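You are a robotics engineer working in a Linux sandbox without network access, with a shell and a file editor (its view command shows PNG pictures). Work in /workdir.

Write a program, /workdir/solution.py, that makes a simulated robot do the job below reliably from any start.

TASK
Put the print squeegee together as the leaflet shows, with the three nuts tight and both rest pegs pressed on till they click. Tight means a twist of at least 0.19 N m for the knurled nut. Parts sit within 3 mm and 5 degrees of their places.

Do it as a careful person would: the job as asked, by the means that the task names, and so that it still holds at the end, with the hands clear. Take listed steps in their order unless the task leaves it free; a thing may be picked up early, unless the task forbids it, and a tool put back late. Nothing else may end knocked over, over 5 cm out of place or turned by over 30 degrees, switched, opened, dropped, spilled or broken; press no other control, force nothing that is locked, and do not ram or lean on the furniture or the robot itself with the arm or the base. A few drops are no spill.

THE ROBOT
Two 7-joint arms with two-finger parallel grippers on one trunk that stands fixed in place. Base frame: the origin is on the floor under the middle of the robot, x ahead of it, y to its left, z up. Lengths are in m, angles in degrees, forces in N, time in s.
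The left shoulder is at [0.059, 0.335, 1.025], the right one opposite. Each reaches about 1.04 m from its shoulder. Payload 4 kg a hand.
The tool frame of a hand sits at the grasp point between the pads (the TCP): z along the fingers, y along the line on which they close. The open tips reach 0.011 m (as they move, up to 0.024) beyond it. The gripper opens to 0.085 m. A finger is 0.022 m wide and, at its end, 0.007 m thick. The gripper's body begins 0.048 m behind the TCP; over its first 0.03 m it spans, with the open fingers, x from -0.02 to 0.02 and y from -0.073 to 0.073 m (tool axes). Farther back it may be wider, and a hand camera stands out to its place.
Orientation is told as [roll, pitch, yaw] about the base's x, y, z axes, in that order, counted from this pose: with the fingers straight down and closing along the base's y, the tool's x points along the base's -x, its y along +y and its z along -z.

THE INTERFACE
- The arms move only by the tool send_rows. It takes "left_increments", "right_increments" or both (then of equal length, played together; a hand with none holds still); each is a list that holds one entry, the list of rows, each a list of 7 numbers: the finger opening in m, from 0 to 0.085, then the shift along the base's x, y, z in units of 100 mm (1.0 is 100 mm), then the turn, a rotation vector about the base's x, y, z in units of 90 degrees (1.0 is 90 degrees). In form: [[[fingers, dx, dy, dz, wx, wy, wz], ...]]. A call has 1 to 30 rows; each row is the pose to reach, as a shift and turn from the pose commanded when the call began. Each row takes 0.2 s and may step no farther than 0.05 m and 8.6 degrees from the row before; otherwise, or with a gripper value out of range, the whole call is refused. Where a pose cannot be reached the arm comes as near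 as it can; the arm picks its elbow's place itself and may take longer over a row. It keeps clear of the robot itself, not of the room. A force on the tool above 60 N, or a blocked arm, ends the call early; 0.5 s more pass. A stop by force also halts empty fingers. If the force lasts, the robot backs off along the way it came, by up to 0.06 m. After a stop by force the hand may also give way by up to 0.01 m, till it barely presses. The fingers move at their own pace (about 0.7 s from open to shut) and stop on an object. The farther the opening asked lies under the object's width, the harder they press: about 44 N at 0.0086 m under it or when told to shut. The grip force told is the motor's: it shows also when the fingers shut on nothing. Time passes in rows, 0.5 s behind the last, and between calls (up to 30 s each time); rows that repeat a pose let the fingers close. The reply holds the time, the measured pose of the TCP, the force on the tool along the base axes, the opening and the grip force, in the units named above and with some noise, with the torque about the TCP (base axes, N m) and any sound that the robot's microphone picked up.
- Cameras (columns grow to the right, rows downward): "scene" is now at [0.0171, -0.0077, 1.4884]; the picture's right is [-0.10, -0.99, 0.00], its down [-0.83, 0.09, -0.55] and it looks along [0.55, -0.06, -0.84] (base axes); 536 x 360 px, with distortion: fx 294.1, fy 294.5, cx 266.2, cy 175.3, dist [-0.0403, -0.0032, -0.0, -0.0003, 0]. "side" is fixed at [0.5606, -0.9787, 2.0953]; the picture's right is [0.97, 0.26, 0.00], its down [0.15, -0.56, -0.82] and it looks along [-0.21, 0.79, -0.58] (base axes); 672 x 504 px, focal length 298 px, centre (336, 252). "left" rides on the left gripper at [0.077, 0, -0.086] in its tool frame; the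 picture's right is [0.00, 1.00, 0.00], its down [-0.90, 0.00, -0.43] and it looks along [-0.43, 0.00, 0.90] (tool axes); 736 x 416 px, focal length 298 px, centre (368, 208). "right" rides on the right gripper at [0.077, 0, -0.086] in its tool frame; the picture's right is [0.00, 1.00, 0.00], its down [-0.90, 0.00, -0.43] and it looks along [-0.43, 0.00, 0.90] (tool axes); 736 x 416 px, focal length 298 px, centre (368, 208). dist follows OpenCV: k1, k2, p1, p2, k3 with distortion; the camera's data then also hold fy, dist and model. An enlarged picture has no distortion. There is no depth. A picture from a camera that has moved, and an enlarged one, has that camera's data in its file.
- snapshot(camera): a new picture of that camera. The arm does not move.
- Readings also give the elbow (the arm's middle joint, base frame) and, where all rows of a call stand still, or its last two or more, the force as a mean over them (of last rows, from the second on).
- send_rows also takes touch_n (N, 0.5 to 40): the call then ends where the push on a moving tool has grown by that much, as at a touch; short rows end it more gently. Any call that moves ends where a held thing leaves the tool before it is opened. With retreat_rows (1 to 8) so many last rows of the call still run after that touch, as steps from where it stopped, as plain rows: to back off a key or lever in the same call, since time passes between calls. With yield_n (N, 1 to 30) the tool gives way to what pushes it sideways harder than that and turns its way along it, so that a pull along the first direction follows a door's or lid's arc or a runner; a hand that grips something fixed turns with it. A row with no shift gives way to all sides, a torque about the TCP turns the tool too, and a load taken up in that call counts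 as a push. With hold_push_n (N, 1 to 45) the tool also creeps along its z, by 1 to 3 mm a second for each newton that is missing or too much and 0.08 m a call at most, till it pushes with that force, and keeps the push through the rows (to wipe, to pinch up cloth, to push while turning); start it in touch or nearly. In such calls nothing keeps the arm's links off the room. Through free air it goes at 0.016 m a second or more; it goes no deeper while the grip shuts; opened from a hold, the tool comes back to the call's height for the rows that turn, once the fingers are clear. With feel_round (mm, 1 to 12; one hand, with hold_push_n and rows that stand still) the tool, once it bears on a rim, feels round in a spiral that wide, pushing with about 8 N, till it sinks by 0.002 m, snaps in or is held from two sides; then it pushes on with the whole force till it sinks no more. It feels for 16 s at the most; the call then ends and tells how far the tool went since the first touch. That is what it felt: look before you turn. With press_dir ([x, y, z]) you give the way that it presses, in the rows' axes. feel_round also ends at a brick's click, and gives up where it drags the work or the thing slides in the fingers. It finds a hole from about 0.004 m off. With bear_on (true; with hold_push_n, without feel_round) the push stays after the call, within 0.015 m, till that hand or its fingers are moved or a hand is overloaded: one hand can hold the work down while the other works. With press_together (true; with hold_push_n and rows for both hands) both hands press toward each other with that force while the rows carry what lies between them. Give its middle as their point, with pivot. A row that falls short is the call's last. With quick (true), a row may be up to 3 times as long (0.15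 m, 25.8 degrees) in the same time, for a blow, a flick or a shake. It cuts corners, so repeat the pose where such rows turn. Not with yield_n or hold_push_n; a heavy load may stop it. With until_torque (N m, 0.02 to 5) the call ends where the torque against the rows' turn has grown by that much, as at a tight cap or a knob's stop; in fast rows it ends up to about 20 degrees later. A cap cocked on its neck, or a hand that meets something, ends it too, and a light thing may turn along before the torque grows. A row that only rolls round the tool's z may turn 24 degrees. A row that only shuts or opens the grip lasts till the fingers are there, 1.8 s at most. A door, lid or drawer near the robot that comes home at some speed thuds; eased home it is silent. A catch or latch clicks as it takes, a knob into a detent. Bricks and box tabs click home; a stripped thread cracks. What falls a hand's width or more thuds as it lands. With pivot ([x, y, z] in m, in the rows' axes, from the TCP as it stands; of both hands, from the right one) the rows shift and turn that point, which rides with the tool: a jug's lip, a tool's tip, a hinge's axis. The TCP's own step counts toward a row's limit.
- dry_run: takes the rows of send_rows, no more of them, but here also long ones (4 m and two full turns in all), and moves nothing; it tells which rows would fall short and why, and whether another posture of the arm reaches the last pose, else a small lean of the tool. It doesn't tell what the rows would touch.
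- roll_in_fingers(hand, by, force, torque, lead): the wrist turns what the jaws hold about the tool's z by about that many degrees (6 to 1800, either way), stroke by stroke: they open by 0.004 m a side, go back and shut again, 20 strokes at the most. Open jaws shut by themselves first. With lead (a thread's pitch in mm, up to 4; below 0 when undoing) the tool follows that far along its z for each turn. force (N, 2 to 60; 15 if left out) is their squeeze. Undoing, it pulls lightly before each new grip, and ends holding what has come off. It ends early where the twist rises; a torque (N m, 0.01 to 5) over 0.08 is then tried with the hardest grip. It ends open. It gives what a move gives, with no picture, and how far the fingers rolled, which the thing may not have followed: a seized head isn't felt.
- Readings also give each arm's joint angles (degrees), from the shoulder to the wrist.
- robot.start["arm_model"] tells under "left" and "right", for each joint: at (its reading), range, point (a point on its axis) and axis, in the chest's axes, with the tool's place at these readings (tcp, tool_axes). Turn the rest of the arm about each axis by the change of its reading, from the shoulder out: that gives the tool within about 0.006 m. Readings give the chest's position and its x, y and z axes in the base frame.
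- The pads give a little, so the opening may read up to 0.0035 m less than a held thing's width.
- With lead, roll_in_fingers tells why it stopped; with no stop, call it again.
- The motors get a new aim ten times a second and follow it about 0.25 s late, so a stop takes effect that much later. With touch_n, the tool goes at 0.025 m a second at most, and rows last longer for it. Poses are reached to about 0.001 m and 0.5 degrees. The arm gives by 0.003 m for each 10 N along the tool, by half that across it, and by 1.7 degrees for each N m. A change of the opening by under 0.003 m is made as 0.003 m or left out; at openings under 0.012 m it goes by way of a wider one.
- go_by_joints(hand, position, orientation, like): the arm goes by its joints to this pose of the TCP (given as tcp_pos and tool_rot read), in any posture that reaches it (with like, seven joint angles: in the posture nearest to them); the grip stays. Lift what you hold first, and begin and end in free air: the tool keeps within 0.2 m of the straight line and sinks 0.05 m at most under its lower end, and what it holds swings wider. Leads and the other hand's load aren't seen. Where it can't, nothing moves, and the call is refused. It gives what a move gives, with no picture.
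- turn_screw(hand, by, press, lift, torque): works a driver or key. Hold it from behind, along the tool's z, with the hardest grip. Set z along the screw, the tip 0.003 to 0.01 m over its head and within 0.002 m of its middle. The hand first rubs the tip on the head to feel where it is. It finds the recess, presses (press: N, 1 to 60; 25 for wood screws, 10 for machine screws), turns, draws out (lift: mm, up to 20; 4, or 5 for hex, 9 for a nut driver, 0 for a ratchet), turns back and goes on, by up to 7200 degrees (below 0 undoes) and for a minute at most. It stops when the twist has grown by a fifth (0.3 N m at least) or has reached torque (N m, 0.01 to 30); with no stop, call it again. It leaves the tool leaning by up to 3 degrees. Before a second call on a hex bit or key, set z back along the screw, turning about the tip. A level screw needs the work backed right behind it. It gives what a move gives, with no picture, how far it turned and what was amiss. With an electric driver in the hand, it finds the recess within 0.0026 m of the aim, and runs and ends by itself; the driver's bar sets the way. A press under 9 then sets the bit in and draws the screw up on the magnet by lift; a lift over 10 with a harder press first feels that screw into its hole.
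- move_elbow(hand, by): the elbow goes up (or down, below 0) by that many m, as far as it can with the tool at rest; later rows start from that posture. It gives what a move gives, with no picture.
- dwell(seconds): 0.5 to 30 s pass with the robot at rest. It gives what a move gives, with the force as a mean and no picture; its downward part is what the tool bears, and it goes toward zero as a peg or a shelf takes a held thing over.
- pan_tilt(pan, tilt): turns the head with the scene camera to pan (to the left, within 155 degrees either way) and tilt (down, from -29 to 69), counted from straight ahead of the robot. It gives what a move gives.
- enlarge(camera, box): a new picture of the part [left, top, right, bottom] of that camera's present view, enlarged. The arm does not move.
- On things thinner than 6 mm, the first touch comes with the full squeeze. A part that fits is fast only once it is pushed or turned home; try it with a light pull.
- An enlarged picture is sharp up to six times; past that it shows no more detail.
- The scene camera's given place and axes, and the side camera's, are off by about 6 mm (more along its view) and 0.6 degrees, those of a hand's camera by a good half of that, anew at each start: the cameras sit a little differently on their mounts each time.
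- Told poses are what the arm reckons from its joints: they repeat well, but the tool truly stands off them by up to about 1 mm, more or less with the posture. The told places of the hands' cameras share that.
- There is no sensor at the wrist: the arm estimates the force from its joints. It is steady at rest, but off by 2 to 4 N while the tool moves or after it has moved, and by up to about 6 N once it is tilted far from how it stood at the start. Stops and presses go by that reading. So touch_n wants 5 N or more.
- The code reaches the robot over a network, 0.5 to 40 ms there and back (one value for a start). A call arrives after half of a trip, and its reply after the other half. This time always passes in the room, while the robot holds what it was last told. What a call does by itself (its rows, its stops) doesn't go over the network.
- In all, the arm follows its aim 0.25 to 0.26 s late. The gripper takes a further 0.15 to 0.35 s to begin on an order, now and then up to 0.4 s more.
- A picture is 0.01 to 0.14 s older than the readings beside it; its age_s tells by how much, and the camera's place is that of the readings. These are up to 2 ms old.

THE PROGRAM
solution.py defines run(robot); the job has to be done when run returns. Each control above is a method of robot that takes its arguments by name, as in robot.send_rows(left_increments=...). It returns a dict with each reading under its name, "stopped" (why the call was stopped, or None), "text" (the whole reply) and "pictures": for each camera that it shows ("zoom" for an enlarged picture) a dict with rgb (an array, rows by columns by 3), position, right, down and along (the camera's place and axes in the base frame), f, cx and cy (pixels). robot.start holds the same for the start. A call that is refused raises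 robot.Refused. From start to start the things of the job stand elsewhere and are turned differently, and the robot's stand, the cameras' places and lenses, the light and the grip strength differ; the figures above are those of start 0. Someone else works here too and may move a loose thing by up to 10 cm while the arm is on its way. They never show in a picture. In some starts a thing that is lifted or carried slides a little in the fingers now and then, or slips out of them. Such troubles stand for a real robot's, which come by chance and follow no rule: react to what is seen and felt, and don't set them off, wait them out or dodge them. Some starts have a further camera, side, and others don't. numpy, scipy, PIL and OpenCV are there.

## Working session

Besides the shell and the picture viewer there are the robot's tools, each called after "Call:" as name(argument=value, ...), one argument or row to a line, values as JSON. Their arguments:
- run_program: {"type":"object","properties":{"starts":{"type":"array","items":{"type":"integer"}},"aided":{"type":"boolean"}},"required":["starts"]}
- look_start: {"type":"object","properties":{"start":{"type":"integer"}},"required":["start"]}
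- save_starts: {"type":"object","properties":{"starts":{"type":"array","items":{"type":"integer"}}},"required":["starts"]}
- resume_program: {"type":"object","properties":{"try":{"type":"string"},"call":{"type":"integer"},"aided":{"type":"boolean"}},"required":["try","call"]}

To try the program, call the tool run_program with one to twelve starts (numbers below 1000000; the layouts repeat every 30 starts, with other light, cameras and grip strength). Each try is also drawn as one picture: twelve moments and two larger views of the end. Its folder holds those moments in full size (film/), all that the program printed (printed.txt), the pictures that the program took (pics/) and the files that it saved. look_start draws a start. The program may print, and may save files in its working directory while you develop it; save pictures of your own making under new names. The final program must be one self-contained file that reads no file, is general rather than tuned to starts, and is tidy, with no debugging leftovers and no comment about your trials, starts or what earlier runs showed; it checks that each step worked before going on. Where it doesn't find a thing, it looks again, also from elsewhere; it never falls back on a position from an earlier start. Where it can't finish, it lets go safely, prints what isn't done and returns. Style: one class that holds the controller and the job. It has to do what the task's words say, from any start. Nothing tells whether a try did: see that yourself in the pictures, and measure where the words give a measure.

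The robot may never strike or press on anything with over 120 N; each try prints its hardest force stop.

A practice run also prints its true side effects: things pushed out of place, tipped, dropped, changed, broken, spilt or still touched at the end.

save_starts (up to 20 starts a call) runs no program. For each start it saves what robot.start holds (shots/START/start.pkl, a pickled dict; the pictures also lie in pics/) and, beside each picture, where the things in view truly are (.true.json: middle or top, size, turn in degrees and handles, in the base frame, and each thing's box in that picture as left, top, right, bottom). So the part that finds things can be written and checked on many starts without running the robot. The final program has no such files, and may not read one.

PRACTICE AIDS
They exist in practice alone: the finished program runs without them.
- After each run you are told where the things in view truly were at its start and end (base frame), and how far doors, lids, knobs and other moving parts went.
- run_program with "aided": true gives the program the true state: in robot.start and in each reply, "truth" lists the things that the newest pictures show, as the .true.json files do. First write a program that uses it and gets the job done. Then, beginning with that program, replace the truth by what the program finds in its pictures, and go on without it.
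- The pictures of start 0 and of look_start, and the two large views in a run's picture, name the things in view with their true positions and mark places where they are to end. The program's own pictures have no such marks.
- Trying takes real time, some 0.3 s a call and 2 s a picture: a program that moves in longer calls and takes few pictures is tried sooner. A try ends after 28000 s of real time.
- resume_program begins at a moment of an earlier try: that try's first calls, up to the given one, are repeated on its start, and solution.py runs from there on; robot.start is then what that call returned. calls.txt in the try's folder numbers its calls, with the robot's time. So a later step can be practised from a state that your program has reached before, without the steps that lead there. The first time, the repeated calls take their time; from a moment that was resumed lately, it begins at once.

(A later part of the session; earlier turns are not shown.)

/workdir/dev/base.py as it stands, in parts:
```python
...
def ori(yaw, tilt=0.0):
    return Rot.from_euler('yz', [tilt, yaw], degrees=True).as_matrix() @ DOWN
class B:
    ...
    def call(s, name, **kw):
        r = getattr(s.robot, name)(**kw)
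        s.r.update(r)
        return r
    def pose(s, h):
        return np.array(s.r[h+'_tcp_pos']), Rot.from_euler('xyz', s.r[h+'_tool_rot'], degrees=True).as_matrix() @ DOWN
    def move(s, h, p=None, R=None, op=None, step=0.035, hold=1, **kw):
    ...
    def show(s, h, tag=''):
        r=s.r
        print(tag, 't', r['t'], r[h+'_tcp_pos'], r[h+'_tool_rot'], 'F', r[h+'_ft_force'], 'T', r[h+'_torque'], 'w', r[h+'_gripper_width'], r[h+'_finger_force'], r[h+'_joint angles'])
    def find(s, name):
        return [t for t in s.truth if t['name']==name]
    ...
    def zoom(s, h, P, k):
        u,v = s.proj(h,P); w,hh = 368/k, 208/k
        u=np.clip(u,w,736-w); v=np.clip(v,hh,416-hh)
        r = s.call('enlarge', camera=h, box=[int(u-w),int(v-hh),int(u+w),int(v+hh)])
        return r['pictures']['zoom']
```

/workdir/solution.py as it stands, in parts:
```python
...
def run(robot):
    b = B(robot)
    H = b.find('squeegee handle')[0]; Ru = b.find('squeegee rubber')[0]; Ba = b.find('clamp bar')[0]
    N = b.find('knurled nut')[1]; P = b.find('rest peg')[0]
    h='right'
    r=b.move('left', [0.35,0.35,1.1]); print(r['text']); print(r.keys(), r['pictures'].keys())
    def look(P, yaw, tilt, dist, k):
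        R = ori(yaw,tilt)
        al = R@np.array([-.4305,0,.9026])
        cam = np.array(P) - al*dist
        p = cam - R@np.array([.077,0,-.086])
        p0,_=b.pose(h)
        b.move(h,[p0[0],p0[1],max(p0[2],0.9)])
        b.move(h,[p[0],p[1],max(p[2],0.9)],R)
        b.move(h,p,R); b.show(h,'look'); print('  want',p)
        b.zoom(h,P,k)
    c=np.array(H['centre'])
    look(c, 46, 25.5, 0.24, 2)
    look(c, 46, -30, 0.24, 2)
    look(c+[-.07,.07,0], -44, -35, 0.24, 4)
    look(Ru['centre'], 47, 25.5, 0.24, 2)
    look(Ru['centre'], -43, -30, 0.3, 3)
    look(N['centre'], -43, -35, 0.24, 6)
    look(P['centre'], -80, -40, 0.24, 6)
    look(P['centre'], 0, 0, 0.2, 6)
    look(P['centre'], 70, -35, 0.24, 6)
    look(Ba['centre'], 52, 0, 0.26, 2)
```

View /workdir/pics/m.png

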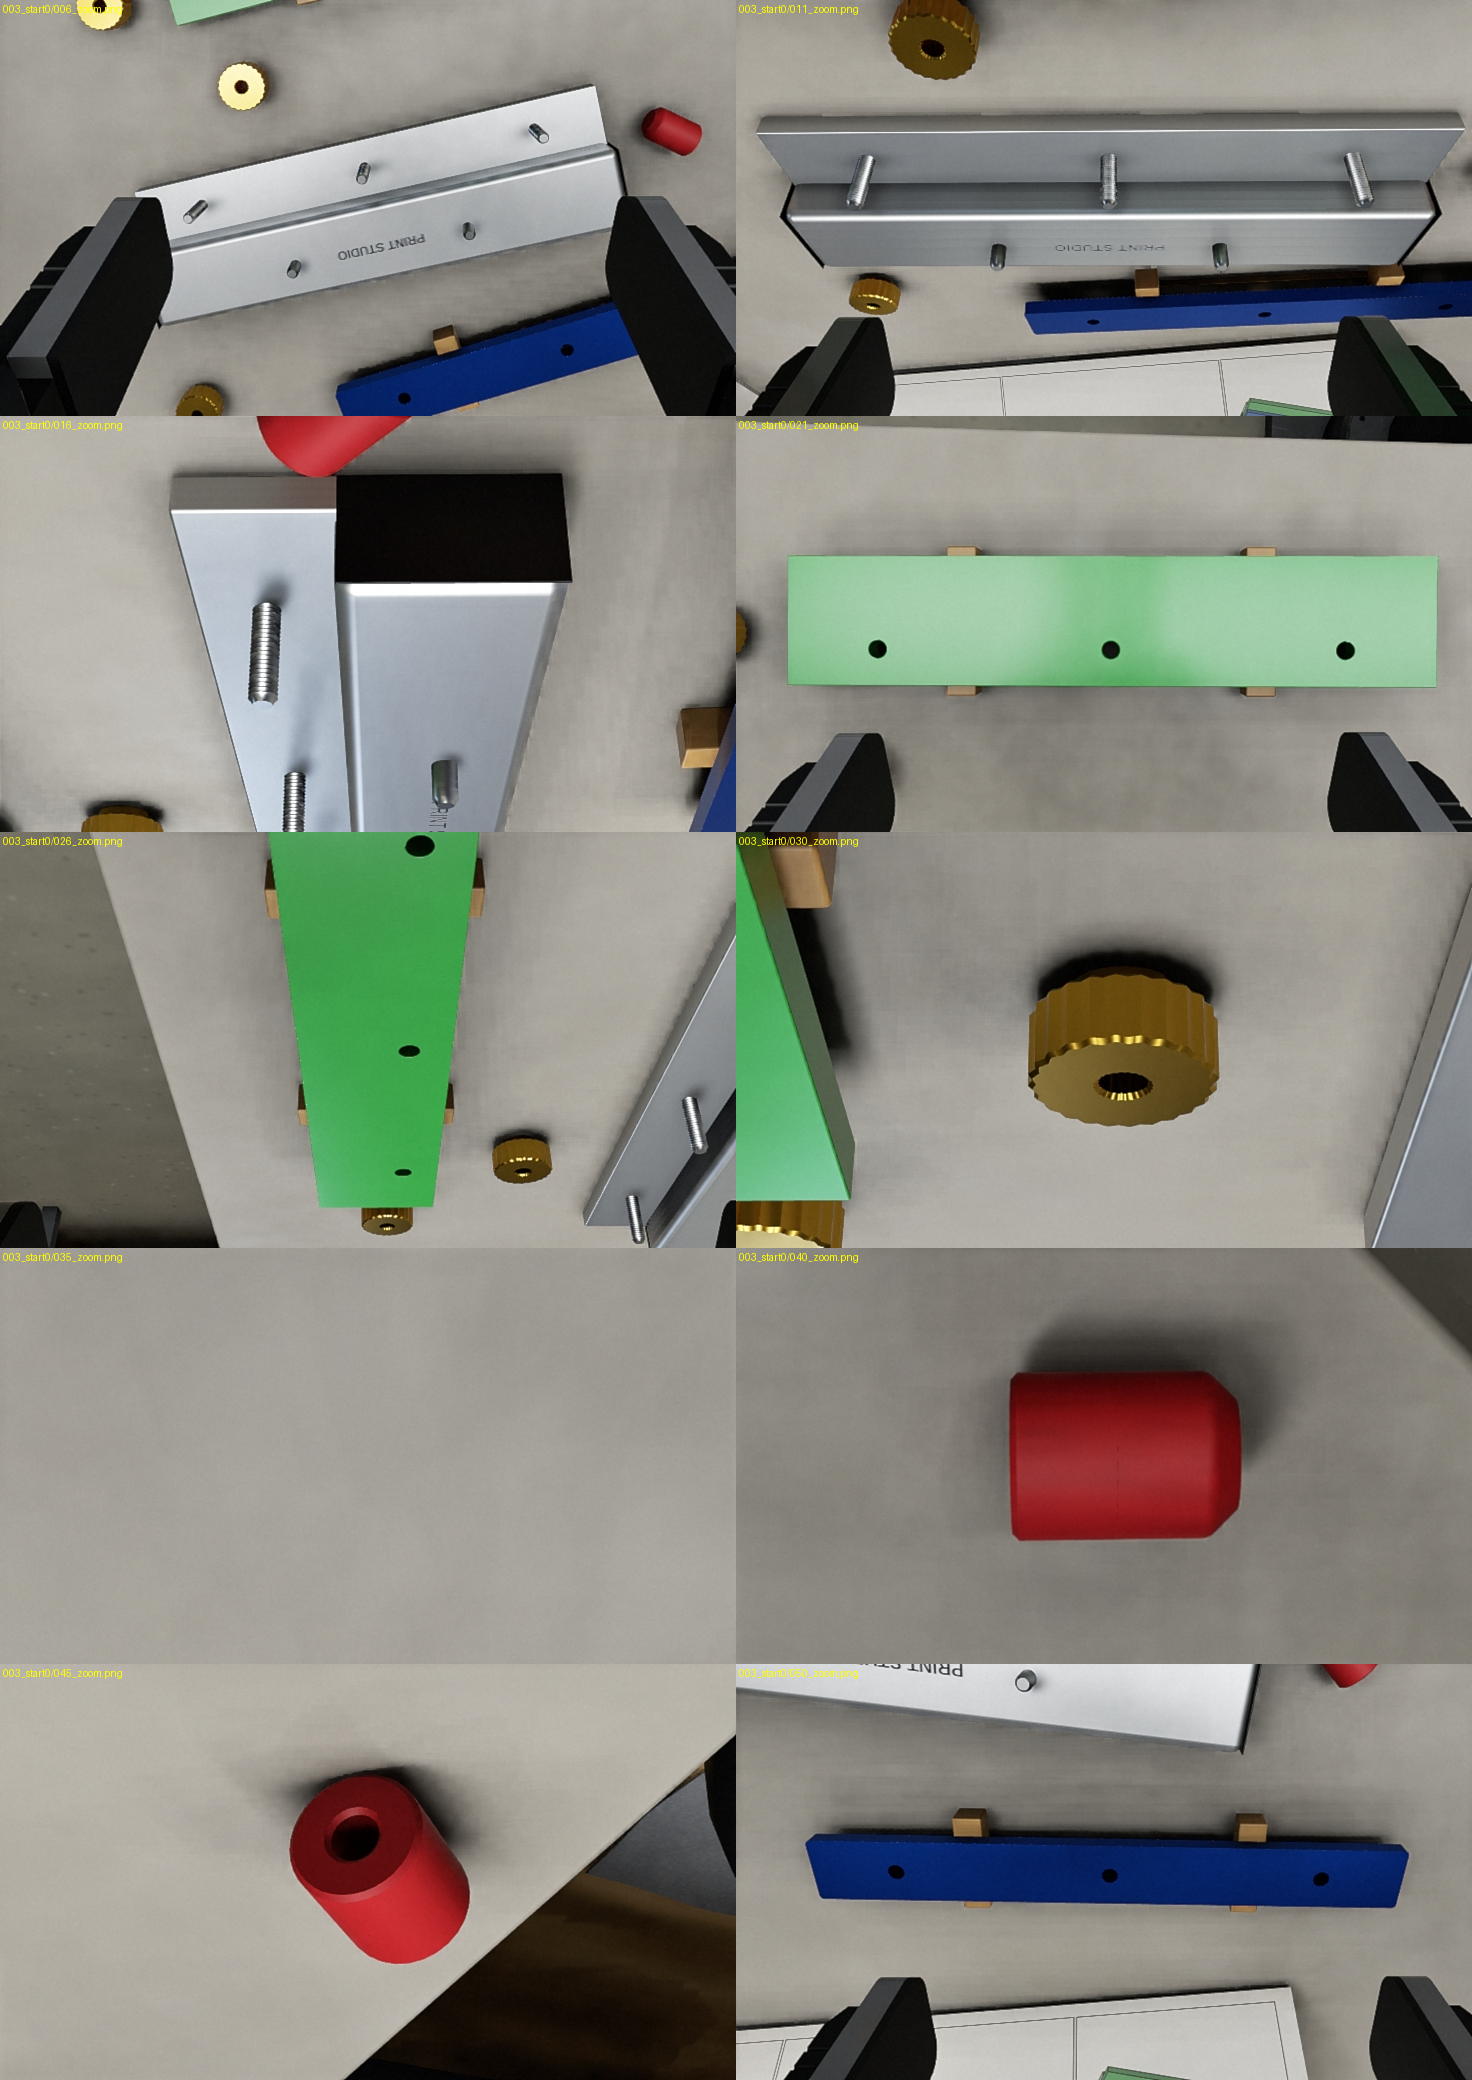

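```bash
cd /workdir; cat > dev/e2.py <<'EOF'
def run(robot):
    b = B(robot)
    H = b.find('squeegee handle')[0]; Ru = b.find('squeegee rubber')[0]
    b.move('left', [0.35,0.4,1.1]); b.move('right', [0.35,-0.4,1.1])
    log=[]
    def look(h,P, yaw, tilt, dist, k, tag):
        R = ori(yaw,tilt)
        al = R@np.array([-.4305,0,.9026])
        cam = np.array(P) - al*dist
        p = cam - R@np.array([.077,0,-.086])
        b.move(h,p,R,hold=2); b.show(h,tag)
        z=b.zoom(h,P,k)
        log.append(dict(tag=tag,h=h,pic=z,r={k:v for k,v in b.r.items() if k!='pictures'}))
    for h,sg in (('right',-1),('left',1)):
        c=np.array(Ru['centre']); y0=Ru['yaw']
        for yaw,tilt,d in [(90,0,.24),(90,15,.32),(90,-20,.27),(45,0,.28),(0,10,.28),(-45,0,.28),(-90,10,.25),(-90,-10,.25),(-45,20,.28),(0,-15,.3)]:
            if h=='left': yaw=90-yaw if yaw>0 else 90-yaw
            look(h,c,y0+yaw,tilt,d,1.6,'rubber')
        c=np.array(H['centre']); y0=H['yaw']
        for yaw,tilt,d in [(0,0,.26),(0,-25,.26),(45,-10,.24),(80,-20,.22),(80,0,.22)]:
            look(h,c,y0+yaw,tilt,d,1.8,'handle')
        b.move(h,[0.4,0.4*sg,1.1],ori(0))
    pickle.dump(log,open('log.pkl','wb'))
    r=robot.dry_run(right_increments=[[[0.085,5,0,-2,0,0,0]]]); print({k:v for k,v in r.items() if k not in('truth','pictures')})
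    r=robot.dry_run(right_increments=[[[0.085,1,0,-2,0,0,0]]]); print({k:v for k,v in r.items() if k not in('truth','pictures')})
EOF
cat dev/base.py dev/e2.py > solution.py
```

```text
(no output)
```

Call:
run_program(
  starts=[0,7],
  aided=true,
)

```text
start 0: the program ran to its end; ended at 85 s after 66 calls; force stops 0; side effects: none; picture: runs/004_start0/film.png
truly, at the start (base frame, m): squeegee handle middle [0.66, -0.077, 0.757], turned -44.0 degrees; squeegee rubber middle [0.524, -0.142, 0.756], turned -43.0 degrees; clamp bar middle [0.668, 0.048, 0.755], turned -38.0 degrees; knurled nut middle [0.646, -0.25, 0.747], turned 61.0 degrees; knurled nut middle [0.643, -0.168, 0.747], turned 134.0 degrees; knurled nut middle [0.815, -0.095, 0.747], turned 164.0 degrees; rest peg middle [0.442, 0.127, 0.749], turned 90.0 degrees; rest peg middle [0.544, 0.028, 0.749], turned -83.0 degrees; batten rest middle [0.524, -0.142, 0.746], turned -43.0 degrees; batten rest middle [0.668, 0.048, 0.746], turned -38.0 degrees
truly, at the end (base frame, m): squeegee handle middle [0.66, -0.077, 0.757], turned -44.0 degrees; squeegee rubber middle [0.524, -0.142, 0.756], turned -43.0 degrees; clamp bar middle [0.668, 0.048, 0.755], turned -38.0 degrees; knurled nut middle [0.646, -0.25, 0.747], turned 61.0 degrees; knurled nut middle [0.643, -0.168, 0.747], turned 134.0 degrees; knurled nut middle [0.815, -0.095, 0.747], turned 164.0 degrees; rest peg middle [0.442, 0.127, 0.749], turned 90.0 degrees; rest peg middle [0.544, 0.028, 0.749], turned -83.0 degrees
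5.9, 175.5]
rubber t 51.3 [0.4574, -0.0798, 0.8912] [-0.2, -20.0, -42.7] F [1.0, 1.0, 0.8] T [0.2, 0.0, -0.27] w 0.0851 0.2 [6.1, 67.2, -89.1, 96.0, 84.8, 76.5, 118.9]
rubber t 53.6 [0.4804, -0.1437, 0.9224] [-0.1, 0.1, 1.9] F [1.3, 1.4, 1.0] T [-0.3, 0.08, 0.01] w 0.0851 0.0 [27.5, 68.7, -81.6, 49.0, 68.3, 97.7, 101.7]
rubber t 56.0 [0.5147, -0.1523, 0.9274] [0.5, 9.9, 47.0] F [0.6, 0.5, 0.5] T [-0.13, -0.05, -0.08] w 0.0851 0.0 [26.8, 70.3, -80.0, 36.6, 60.8, 96.8, 68.3]
rubber t 58.3 [0.5254, -0.1851, 0.9235] [-0.2, 0.1, 91.8] F [1.3, 0.1, 0.7] T [-0.11, -0.06, 0.07] w 0.0851 0.1 [40.6, 71.1, -68.6, 19.0, 64.1, 101.0, 29.6]
rubber t 60.7 [0.5278, -0.146, 0.8988] [-0.4, 10.0, 137.1] F [1.4, 0.9, 0.1] T [0.01, 0.02, -0.1] w 0.0851 0.1 [22.5, 64.7, -70.0, 58.3, 64.0, 79.6, -33.4]
rubber t 62.5 [0.5502, -0.1669, 0.8906] [0.1, -2.8, 137.0] F [1.9, 0.6, 0.0] T [0.06, -0.01, 0.05] w 0.0851 0.1 [43.8, 76.2, -64.4, 4.8, 63.1, 104.4, -5.4]
rubber t 65.3 [0.5238, -0.1254, 0.9277] [0.2, 20.0, 92.2] F [0.5, 1.9, 0.7] T [-0.15, -0.07, -0.19] w 0.0851 0.1 [8.6, 66.3, -82.1, 67.0, 60.2, 73.0, 14.0]
rubber t 68.1 [0.4572, -0.2137, 0.9209] [0.0, -14.9, 46.9] F [1.8, 0.6, 1.4] T [-0.09, 0.2, 0.06] w 0.0851 0.1 [51.7, 70.9, -65.2, 22.7, 73.6, 105.5, 63.4]
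handle t 71.8 [0.6343, -0.0526, 0.9061] [0.0, -0.2, -44.0] F [0.7, 0.7, 1.1] T [-0.19, 0.08, -0.15] w 0.0851 0.2 [23.2, 73.0, -78.1, 25.8, 72.0, 100.0, 175.1]
handle t 73.8 [0.5923, -0.0115, 0.8767] [0.1, -25.2, -44.1] F [1.9, -0.4, 0.4] T [0.21, -0.05, -0.3] w 0.0851 0.0 [-7.1, 69.4, -84.4, 89.3, 85.4, 65.2, 139.6]
handle t 76.2 [0.6114, -0.0775, 0.8809] [-0.2, -9.9, 1.0] F [1.1, 0.4, -0.3] T [0.06, -0.09, -0.19] w 0.0851 0.1 [18.9, 70.4, -74.8, 50.1, 74.6, 87.6, 112.3]
handle t 78.3 [0.6151, -0.1095, 0.8571] [0.0, -19.9, 36.1] F [2.7, -0.1, 1.2] T [0.02, 0.36, 0.0] w 0.0851 0.0 [33.5, 73.8, -64.1, 35.5, 79.2, 92.8, 79.3]
handle t 80.2 [0.6454, -0.0871, 0.8694] [0.0, -0.3, 35.9] F [0.6, 0.3, 0.2] T [0.01, -0.11, 0.07] w 0.0851 0.1 [34.7, 78.3, -70.5, 3.4, 70.1, 100.4, 106.2]
{'stopped': None, 'text': 'right hand would fall short: row 1 (row 1: joint 7 at its end (1 is at the shoulder); short by 0.172 m and 0.0 degrees; no clear posture reaches the last pose from here)', 'right hand would fall short': 'row 1 (row 1: joint 7 at its end (1 is at the shoulder); short by 0.172 m and 0.0 degrees; no clear posture reaches the last pose from here)'}
{'stopped': None, 'text': 'every row is in reach', 'every row is in reach': ''}

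start 7: the program ran to its end; ended at 84 s after 66 calls; force stops 0; side effects: none; picture: runs/004_start7/film.png
truly, at the start (base frame, m): squeegee handle middle [0.577, -0.082, 0.757], turned -56.0 degrees; squeegee rubber middle [0.507, -0.161, 0.756], turned -45.0 degrees; clamp bar middle [0.676, 0.019, 0.755], turned -54.0 degrees; knurled nut middle [0.734, -0.162, 0.747], turned 36.0 degrees; knurled nut middle [0.792, -0.155, 0.747], turned -38.0 degrees; knurled nut middle [0.688, -0.275, 0.747], turned 121.0 degrees; rest peg middle [0.421, 0.075, 0.749], turned -162.0 degrees; rest peg middle [0.484, 0.118, 0.749], turned -16.0 degrees; batten rest middle [0.507, -0.161, 0.746], turned -45.0 degrees; motor plug middle [0.689, -0.423, 0.746], turned 45.0 degrees; motor plug middle [0.733, -0.379, 0.746], turned 45.0 degrees; motor plug middle [0.777, -0.335, 0.746], turned 45.0 degrees; motor plug middle [0.737, -0.426, 0.746], turned 45.0 degrees; batten rest middle [0.676, 0.019, 0.746], turned -54.0 degrees; motor plug middle [0.78, -0.383, 0.746], turned 45.0 degrees
truly, at the end (base frame, m): squeegee handle middle [0.577, -0.082, 0.757], turned -56.0 degrees; squeegee rubber middle [0.507, -0.161, 0.756], turned -45.0 degrees; clamp bar middle [0.676, 0.019, 0.755], turned -54.0 degrees; knurled nut middle [0.734, -0.162, 0.747], turned 36.0 degrees; knurled nut middle [0.792, -0.155, 0.747], turned -38.0 degrees; knurled nut middle [0.688, -0.275, 0.747], turned 121.0 degrees; rest peg middle [0.421, 0.075, 0.749], turned -162.0 degrees; rest peg middle [0.484, 0.118, 0.749], turned -16.0 degrees; wired breadboard middle [0.71, 0.619, 0.91], turned -33.0 degrees; batten rest middle [0.507, -0.161, 0.746], turned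 -45.0 degrees
]
rubber t 50.9 [0.4426, -0.0962, 0.8912] [-0.1, -19.9, -44.6] F [1.2, -1.0, -0.2] T [0.12, 0.02, 0.03] w 0.0853 0.0 [9.6, 57.3, -76.0, 95.5, 75.0, 63.6, 121.8]
rubber t 53.3 [0.4638, -0.1609, 0.9219] [0.0, -0.1, -0.4] F [1.5, -0.9, -0.1] T [0.05, 0.03, 0.07] w 0.0853 0.0 [31.4, 63.4, -65.9, 48.4, 54.8, 91.4, 105.9]
rubber t 55.7 [0.4972, -0.1704, 0.9286] [-0.1, 10.1, 45.2] F [1.8, -1.2, 0.6] T [0.11, 0.12, 0.0] w 0.0853 0.0 [29.7, 65.8, -64.0, 37.4, 45.8, 91.4, 71.4]
rubber t 58.2 [0.5066, -0.2051, 0.9229] [0.1, 0.0, 90.0] F [0.9, -1.1, -0.2] T [0.06, 0.15, 0.01] w 0.0853 0.2 [45.1, 69.9, -50.0, 15.4, 46.9, 99.9, 33.0]
rubber t 60.6 [0.5119, -0.1651, 0.8982] [0.0, 10.2, 134.9] F [1.5, 0.5, 0.4] T [-0.05, 0.03, 0.12] w 0.0853 0.0 [28.6, 57.8, -50.6, 58.1, 46.2, 70.9, -26.5]
rubber t 62.0 [0.5322, -0.1852, 0.8924] [0.1, -2.1, 134.9] F [3.5, 0.8, 0.4] T [-0.09, 0.36, 0.11] w 0.0853 0.0 [44.3, 73.7, -46.8, 10.4, 44.9, 101.1, -6.9]
rubber t 64.7 [0.5067, -0.1454, 0.928] [-0.1, 20.1, 89.9] F [1.9, -1.9, -1.3] T [0.22, 0.07, 0.15] w 0.0853 0.0 [13.2, 58.5, -66.0, 66.9, 44.5, 64.5, 21.2]
rubber t 67.5 [0.4378, -0.2306, 0.9208] [-0.1, -15.1, 45.2] F [1.4, -1.3, -1.7] T [0.25, 0.02, 0.11] w 0.0853 0.1 [55.9, 69.5, -50.4, 20.2, 60.5, 103.5, 65.8]
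handle t 71.5 [0.5577, -0.0532, 0.9052] [0.0, -0.2, -56.0] F [1.4, 0.1, 0.0] T [-0.02, 0.16, 0.18] w 0.0853 0.0 [15.6, 66.8, -74.7, 53.1, 62.6, 92.2, 169.9]
handle t 73.3 [0.5236, -0.0033, 0.8772] [-0.1, -24.9, -56.0] F [0.5, 0.0, -1.1] T [-0.06, -0.22, 0.11] w 0.0853 0.0 [-10.9, 61.8, -79.4, 100.3, 76.9, 54.2, 146.7]
handle t 75.7 [0.5287, -0.0725, 0.8808] [0.3, -10.1, -11.2] F [1.8, 1.2, -1.3] T [-0.33, 0.2, -0.1] w 0.0853 0.1 [15.5, 60.9, -66.9, 71.6, 64.3, 76.5, 111.4]
handle t 77.9 [0.527, -0.1049, 0.8573] [-0.4, -19.9, 24.2] F [1.3, 0.2, 0.2] T [-0.13, 0.14, 0.01] w 0.0853 0.1 [29.9, 61.6, -54.3, 65.8, 67.6, 79.6, 71.1]
handle t 79.5 [0.5612, -0.0887, 0.8691] [0.0, 0.1, 23.7] F [1.5, 1.2, -0.2] T [-0.28, 0.1, -0.08] w 0.0853 0.1 [22.1, 67.5, -62.2, 47.3, 54.8, 86.7, 93.5]
{'stopped': None, 'text': 'right hand would fall short: row 1 (row 1: joint 7 at its end (1 is at the shoulder); short by 0.178 m and 0.0 degrees; no clear posture reaches the last pose from here)', 'right hand would fall short': 'row 1 (row 1: joint 7 at its end (1 is at the shoulder); short by 0.178 m and 0.0 degrees; no clear posture reaches the last pose from here)'}
{'stopped': None, 'text': 'every row is in reach', 'every row is in reach': ''}
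```

```bash
cd /workdir; cat > dev/ba1.py <<'EOF'
import numpy as np, cv2, pickle, sys
from scipy.spatial.transform import Rotation as Rot
from scipy.optimize import least_squares
np.set_printoptions(precision=2, suppress=True, linewidth=180)
def holes(pic):
    im=pic['rgb'].astype(np.float32)
    g=(im[...,1]-np.maximum(im[...,0],im[...,2]))/(im[...,1]+10)
    m=((g>0.08)&(im[...,1]>70)).astype(np.uint8)
    m=cv2.morphologyEx(m,cv2.MORPH_OPEN,np.ones((2,2)))
    cs,hi=cv2.findContours(m,cv2.RETR_CCOMP,cv2.CHAIN_APPROX_NONE)
    big=int(np.argmax([cv2.contourArea(c) for c in cs]))
    out=[]
    for c,h in zip(cs,hi[0]):
        if h[3]==big and 25<cv2.contourArea(c)<900:
            x,y,w,hh=cv2.boundingRect(c); x-=3;y-=3;w+=6;hh+=6
            p=im[y:y+hh,x:x+w,1]
            if p.shape!=(hh,w): continue
            bg=np.median(np.r_[p[0],p[-1],p[:,0],p[:,-1]])
            wt=np.clip((0.8*bg-p)/(0.4*bg),0,1)
            Y,X=np.mgrid[y:y+hh,x:x+w]
            out.append([(wt*X).sum()/wt.sum(),(wt*Y).sum()/wt.sum(),wt.sum()])
    return np.array(out)
def cam(pic,d):
    R=np.c_[pic['right'],pic['down'],pic['along']]
    u,s,v=np.linalg.svd(R); R=u@v
    return pic['position']+R@d[:3], R@Rot.from_rotvec(d[3:6]).as_matrix()
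def proj(pic,d,P):
    c,R=cam(pic,d); q=(P-c)@R
    return q[:,:2]/q[:,2:]*pic['f']+[pic['cx'],pic['cy']], q[:,2]
if __name__=='__main__':
  for run in sys.argv[1:]:
    log=pickle.load(open(run+'/log.pkl','rb'))
    T=[t for t in log[0]['r']['truth'] if t['name']=='squeegee rubber'][0]
    for h in('right','left'):
        L=[l for l in log if l['h']==h and l['tag']=='rubber']
        def pts(x):
            u=np.array([np.cos(x[3]),np.sin(x[3]),0]); return x[:3]+np.outer([-.09,0,.09],u)
        a=np.radians(T['yaw']); x0=np.r_[np.array(T['centre'])+[-.011*np.sin(a),.011*np.cos(a),.0045],a,np.zeros(6)]
        obs=[]
        for l in L:
            H=holes(l['pic']); P,_=proj(l['pic'],np.zeros(6),pts(x0)); o=[]
            for i in range(3):
                if len(H):
                    dd=np.linalg.norm(H[:,:2]-P[i],axis=1)
                    if dd.min()<30:o.append((i,H[dd.argmin(),:2]))
            obs.append(o)
        def res(x,flat=True):
            out=[]
            for l,o in zip(L,obs):
                P,z=proj(l['pic'],x[4:10],pts(x))
                out.append(np.array([(P[i]-uv)*z[i]/l['pic']['f']*1000 for i,uv in o]).ravel())
            return np.concatenate(out) if flat else out
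        s=least_squares(res,x0,x_scale=1e-3)
        print(run,h,'pose',s.x[:3]*1000,np.degrees(s.x[3]),'truth',x0[:3]*1000,'d',s.x[4:7]*1000,np.degrees(s.x[7:10]),'rms',np.sqrt(np.mean(s.fun**2)))
        print('  sd',np.sqrt(np.diag(np.linalg.inv(s.jac.T@s.jac)))*np.sqrt(np.mean(s.fun**2))*np.r_[[1000]*3,57.3,[1000]*3,[57.3]*3])
        for r in res(s.x,False): print('    ',r)
EOF
python3 dev/ba1.py runs/004_start0 runs/004_start7; cat runs/004_start0/pics/0*zoom.json | head -c 400
```

```text
runs/004_start0 right pose [ 531.32 -133.97  760.87] -43.70610401428691 truth [ 531.5  -133.96  760.5 ] d [ 0.86 -0.89  6.42] [-0.36 -0.56  0.57] rms 0.18547254284590498
  sd [0.05 0.05 0.18 0.18 0.38 0.33 0.21 0.07 0.08 0.16]
     [ 0.16 -0.03  0.09  0.01  0.1  -0.06]
     [0.15 0.32 0.07 0.2  0.08 0.08]
     [-0.19 -0.04 -0.19  0.17 -0.32  0.25]
     [ 0.    0.02 -0.04  0.08 -0.01 -0.01]
     [-0.24 -0.2  -0.26 -0.19 -0.24 -0.27]
     [-0.24  0.07 -0.21  0.05 -0.24  0.03]
     [-0.01 -0.08 -0.12 -0.   -0.07  0.07]
     [ 0.55 -0.1   0.51 -0.06  0.44 -0.1 ]
     [-0.13 -0.06 -0.15 -0.03 -0.13  0.06]
     [ 0.12 -0.    0.22 -0.05  0.31 -0.14]
runs/004_start0 left pose [ 530.93 -135.68  759.54] -42.92610568180015 truth [ 531.5  -133.96  760.5 ] d [ 0.51 -0.67  3.67] [-0.    0.57 -0.17] rms 0.19836749716505506
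  sd [0.06 0.06 0.21 0.29 0.5  0.41 0.26 0.08 0.11 0.27]
     [-0.01 -0.03 -0.13 -0.06 -0.21 -0.04]
     [-0.12 -0.1  -0.16 -0.25 -0.13 -0.37]
     [0.26 0.17 0.26 0.3  0.17 0.54]
     [-0.24  0.06 -0.09 -0.   -0.07 -0.02]
     [ 0.01  0.06  0.09  0.22 -0.04  0.32]
     [ 0.26 -0.1   0.35 -0.04  0.32 -0.05]
     [-0.03 -0.25 -0.02 -0.26 -0.06 -0.43]
     [-0.01  0.12  0.05  0.04  0.01  0.08]
     [-0.13  0.25 -0.13  0.34 -0.26  0.29]
     [-0.02 -0.15  0.04 -0.24  0.04 -0.36]
runs/004_start7 right pose [ 514.46 -153.34  760.53] -45.03634525520233 truth [ 514.78 -153.22  760.5 ] d [ 1.1  -0.16  0.87] [-0.19  0.16 -0.14] rms 0.11341986683350887
  sd [0.03 0.03 0.11 0.11 0.24 0.21 0.13 0.04 0.05 0.1 ]
     [-0.   -0.07  0.03 -0.   -0.    0.03]
     [-0.02 -0.05  0.06  0.05  0.04  0.09]
     [ 0.07 -0.15  0.04 -0.16 -0.01 -0.25]
     [-0.14  0.04 -0.09  0.1  -0.13  0.12]
     [0.03 0.04 0.05 0.1  0.09 0.12]
     [ 0.1  -0.15  0.05 -0.16  0.08 -0.09]
     [-0.07  0.1   0.    0.14 -0.01  0.2 ]
     [-0.14  0.   -0.11  0.15 -0.22  0.14]
     [ 0.19 -0.18  0.19 -0.22  0.17 -0.15]
     [-0.12  0.11 -0.11  0.1  -0.03  0.01]
runs/004_start7 left pose [ 515.18 -154.79  760.81] -44.75799940900213 truth [ 514.78 -153.22  760.5 ] d [-0.4   1.65 -4.48] [-0.17  0.22 -0.6 ] rms 0.10662415533714069
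  sd [0.03 0.03 0.11 0.16 0.28 0.22 0.14 0.04 0.06 0.15]
     [-0.03 -0.14 -0.06 -0.07 -0.13  0.02]
     [0.1  0.08 0.03 0.08 0.04 0.02]
     [-0.03  0.04 -0.02  0.07 -0.02  0.12]
     [ 0.12 -0.12  0.11 -0.1   0.15 -0.11]
     [-0.07  0.1   0.02  0.24 -0.09  0.23]
     [0.13 0.01 0.18 0.15 0.09 0.05]
     [ 0.01 -0.1   0.04  0.08  0.06  0.07]
     [-0.16 -0.05 -0.1  -0.01 -0.13 -0.05]
     [ 0.04 -0.26  0.13 -0.08  0.05 -0.06]
     [-0.09 -0.01 -0.14 -0.08 -0.23 -0.14]
{"position": [0.4538, -0.2167, 0.9727], "right": [-0.7307, 0.6828, -0.0035], "down": [0.616, 0.6615, 0.4278], "along": [0.2943, 0.3103, -0.9039], "f": 476.9, "cx": 369.6, "cy": 209.6, "age_s": 0.108}{"position": [0.4848, -0.1842, 1.0703], "right": [-0.7313, 0.6819, 0.0023], "down": [0.6711, 0.7191, 0.1806], "along": [0.1215, 0.1337, -0.9836], "f": 476.9, "cx": 369.6, "cy": 209.6, "age_s": 0.123}{"
```

```bash
cd /workdir; cat > dev/geo1.py <<'EOF'
import sys; sys.path.insert(0,'dev')
from ba1 import *
from PIL import Image
log=pickle.load(open('runs/004_start0/log.pkl','rb'))
d=np.r_[np.array([0.86,-0.89,6.42])/1000,np.radians([-0.36,-0.56,0.57])]
L=[l for l in log if l['h']=='right' and l['tag']=='handle']
a=np.radians(-44); u=np.array([np.cos(a),np.sin(a),0]); v=np.array([-np.sin(a),np.cos(a),0]); c=np.array([.66,-.077,.74])
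rows=[]
for k in (3,4):
  for z in (0.007,0.022,0.034):
    X,Y=np.meshgrid(np.arange(-.135,.135,.0002),np.arange(.045,-.045,-.0002))
    P=c+X[...,None]*u+Y[...,None]*v+[0,0,z]
    uv,_=proj(L[k]['pic'],d,P.reshape(-1,3)); uv=uv.reshape(*X.shape,2).astype(np.float32)
    im=cv2.remap(L[k]['pic']['rgb'],uv[...,0],uv[...,1],cv2.INTER_CUBIC)
    for x in range(-130,131,10): cv2.line(im,(675+x*5,0),(675+x*5,8 if x%50 else 20),(255,0,0))
    for y in range(-40,41,10): cv2.line(im,(0,225-y*5),(12,225-y*5),(255,0,0))
    rows.append(im)
Image.fromarray(np.vstack([rows[3],rows[4],rows[5],rows[2]])).save('pics/m.png')
EOF
python3 dev/geo1.py
```

```text
(no output)
```

View /workdir/pics/m.png

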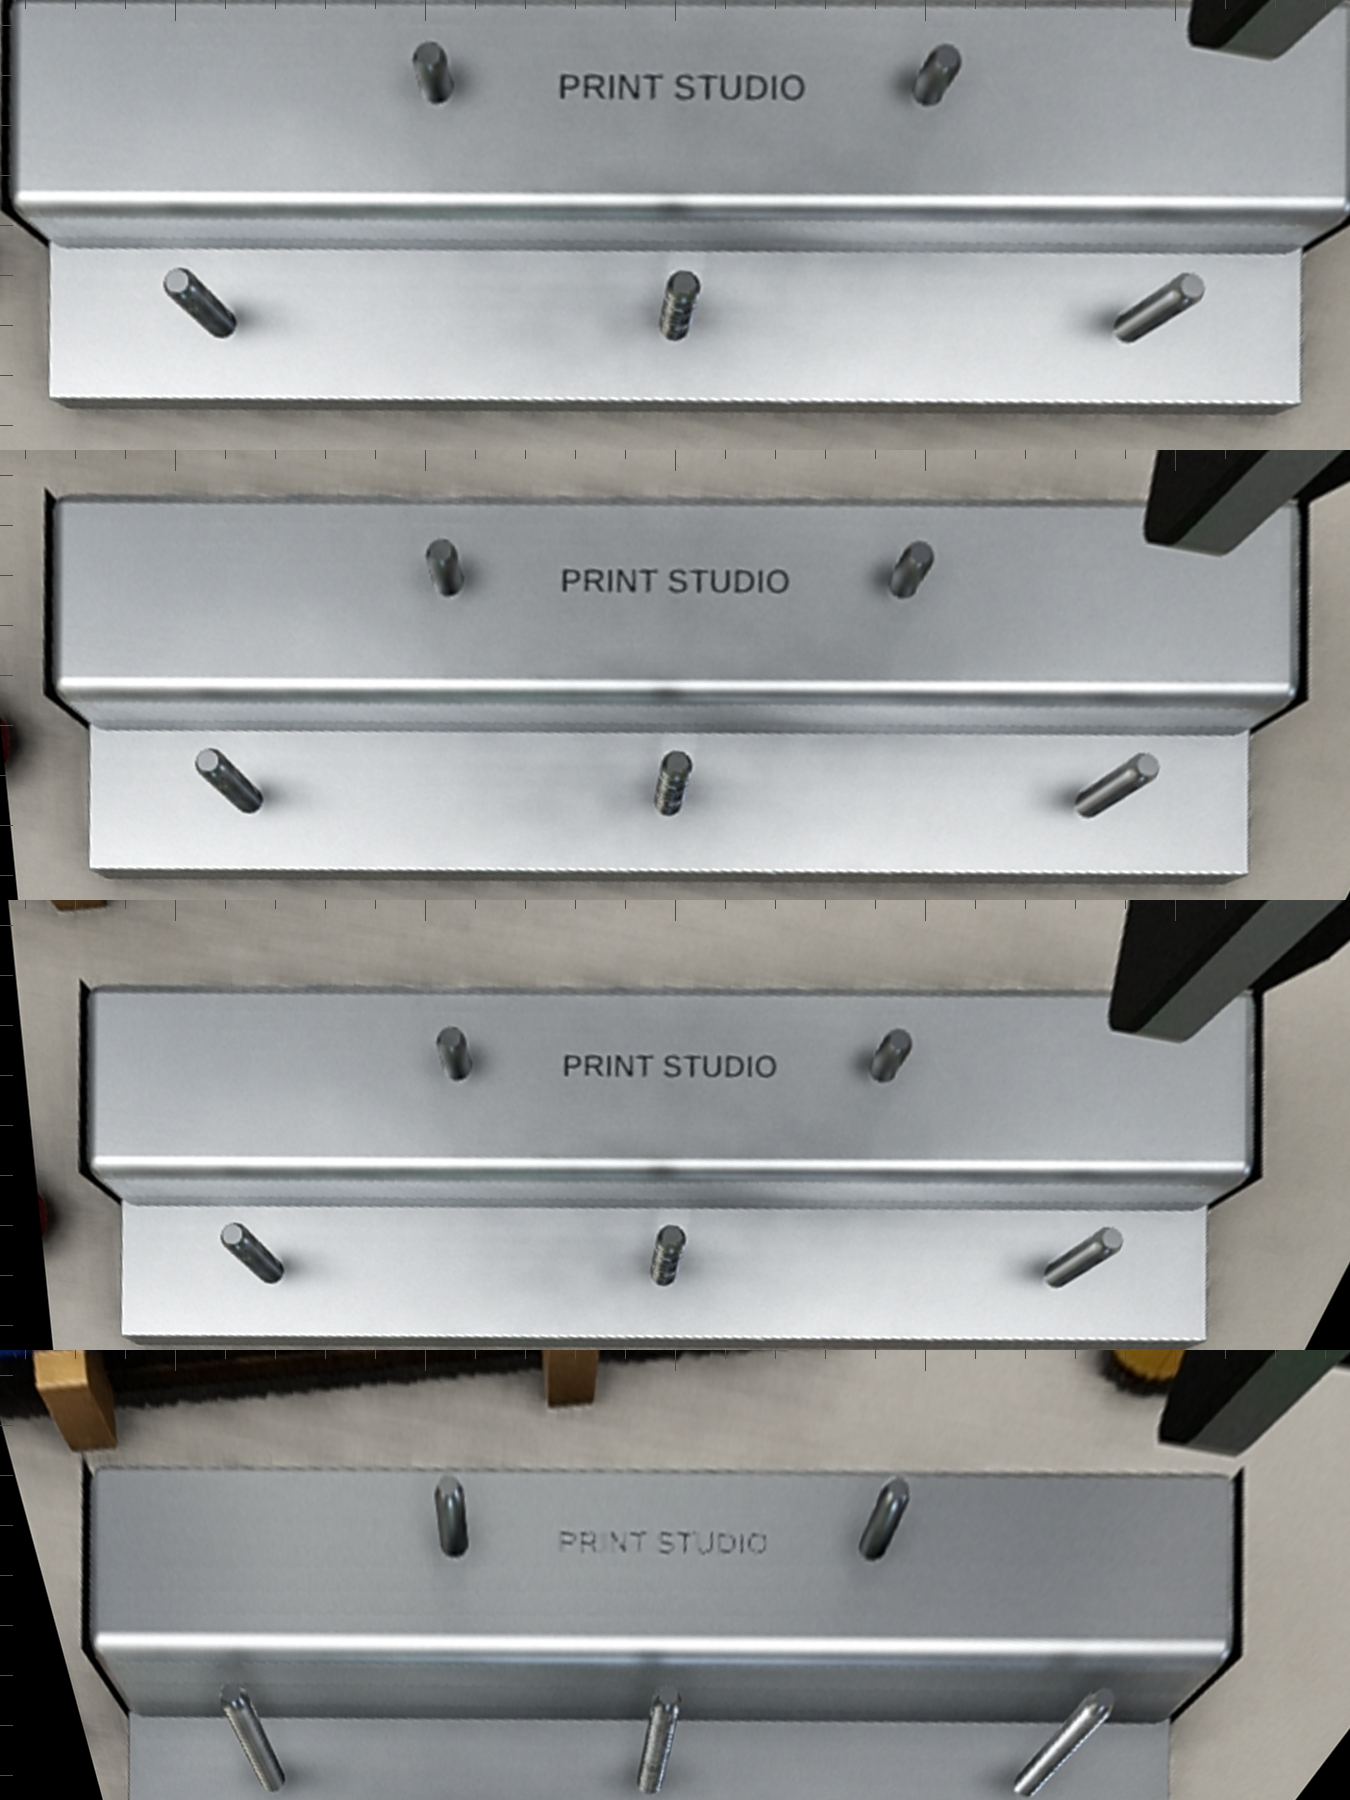

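```bash
cd /workdir; cat > dev/e3.py <<'EOF'
def run(robot):
    b = B(robot)
    log={}
    for h,sg in(('left',1),('right',-1)):
        p,_=b.pose(h); b.move(h,[p[0],p[1],1.12]); b.move(h,[0.33,0.45*sg,1.12],ori(30*sg))
    b.call('pan_tilt',pan=-3,tilt=50)
    log['wide']=b.call('snapshot',camera='scene')['pictures']['scene']
    log['zoom']=b.call('enlarge',camera='scene',box=[134,90,402,270])['pictures']['zoom']
    log['truth']=b.r['truth']
    b.move('right',[0.6,-0.05,1.05],ori(0,10),hold=2)
    log['hand']=b.call('snapshot',camera='right')['pictures']['right']
    pickle.dump(log,open('log.pkl','wb'))
EOF
cat dev/base.py dev/e3.py > solution.py
```

```text
(no output)
```

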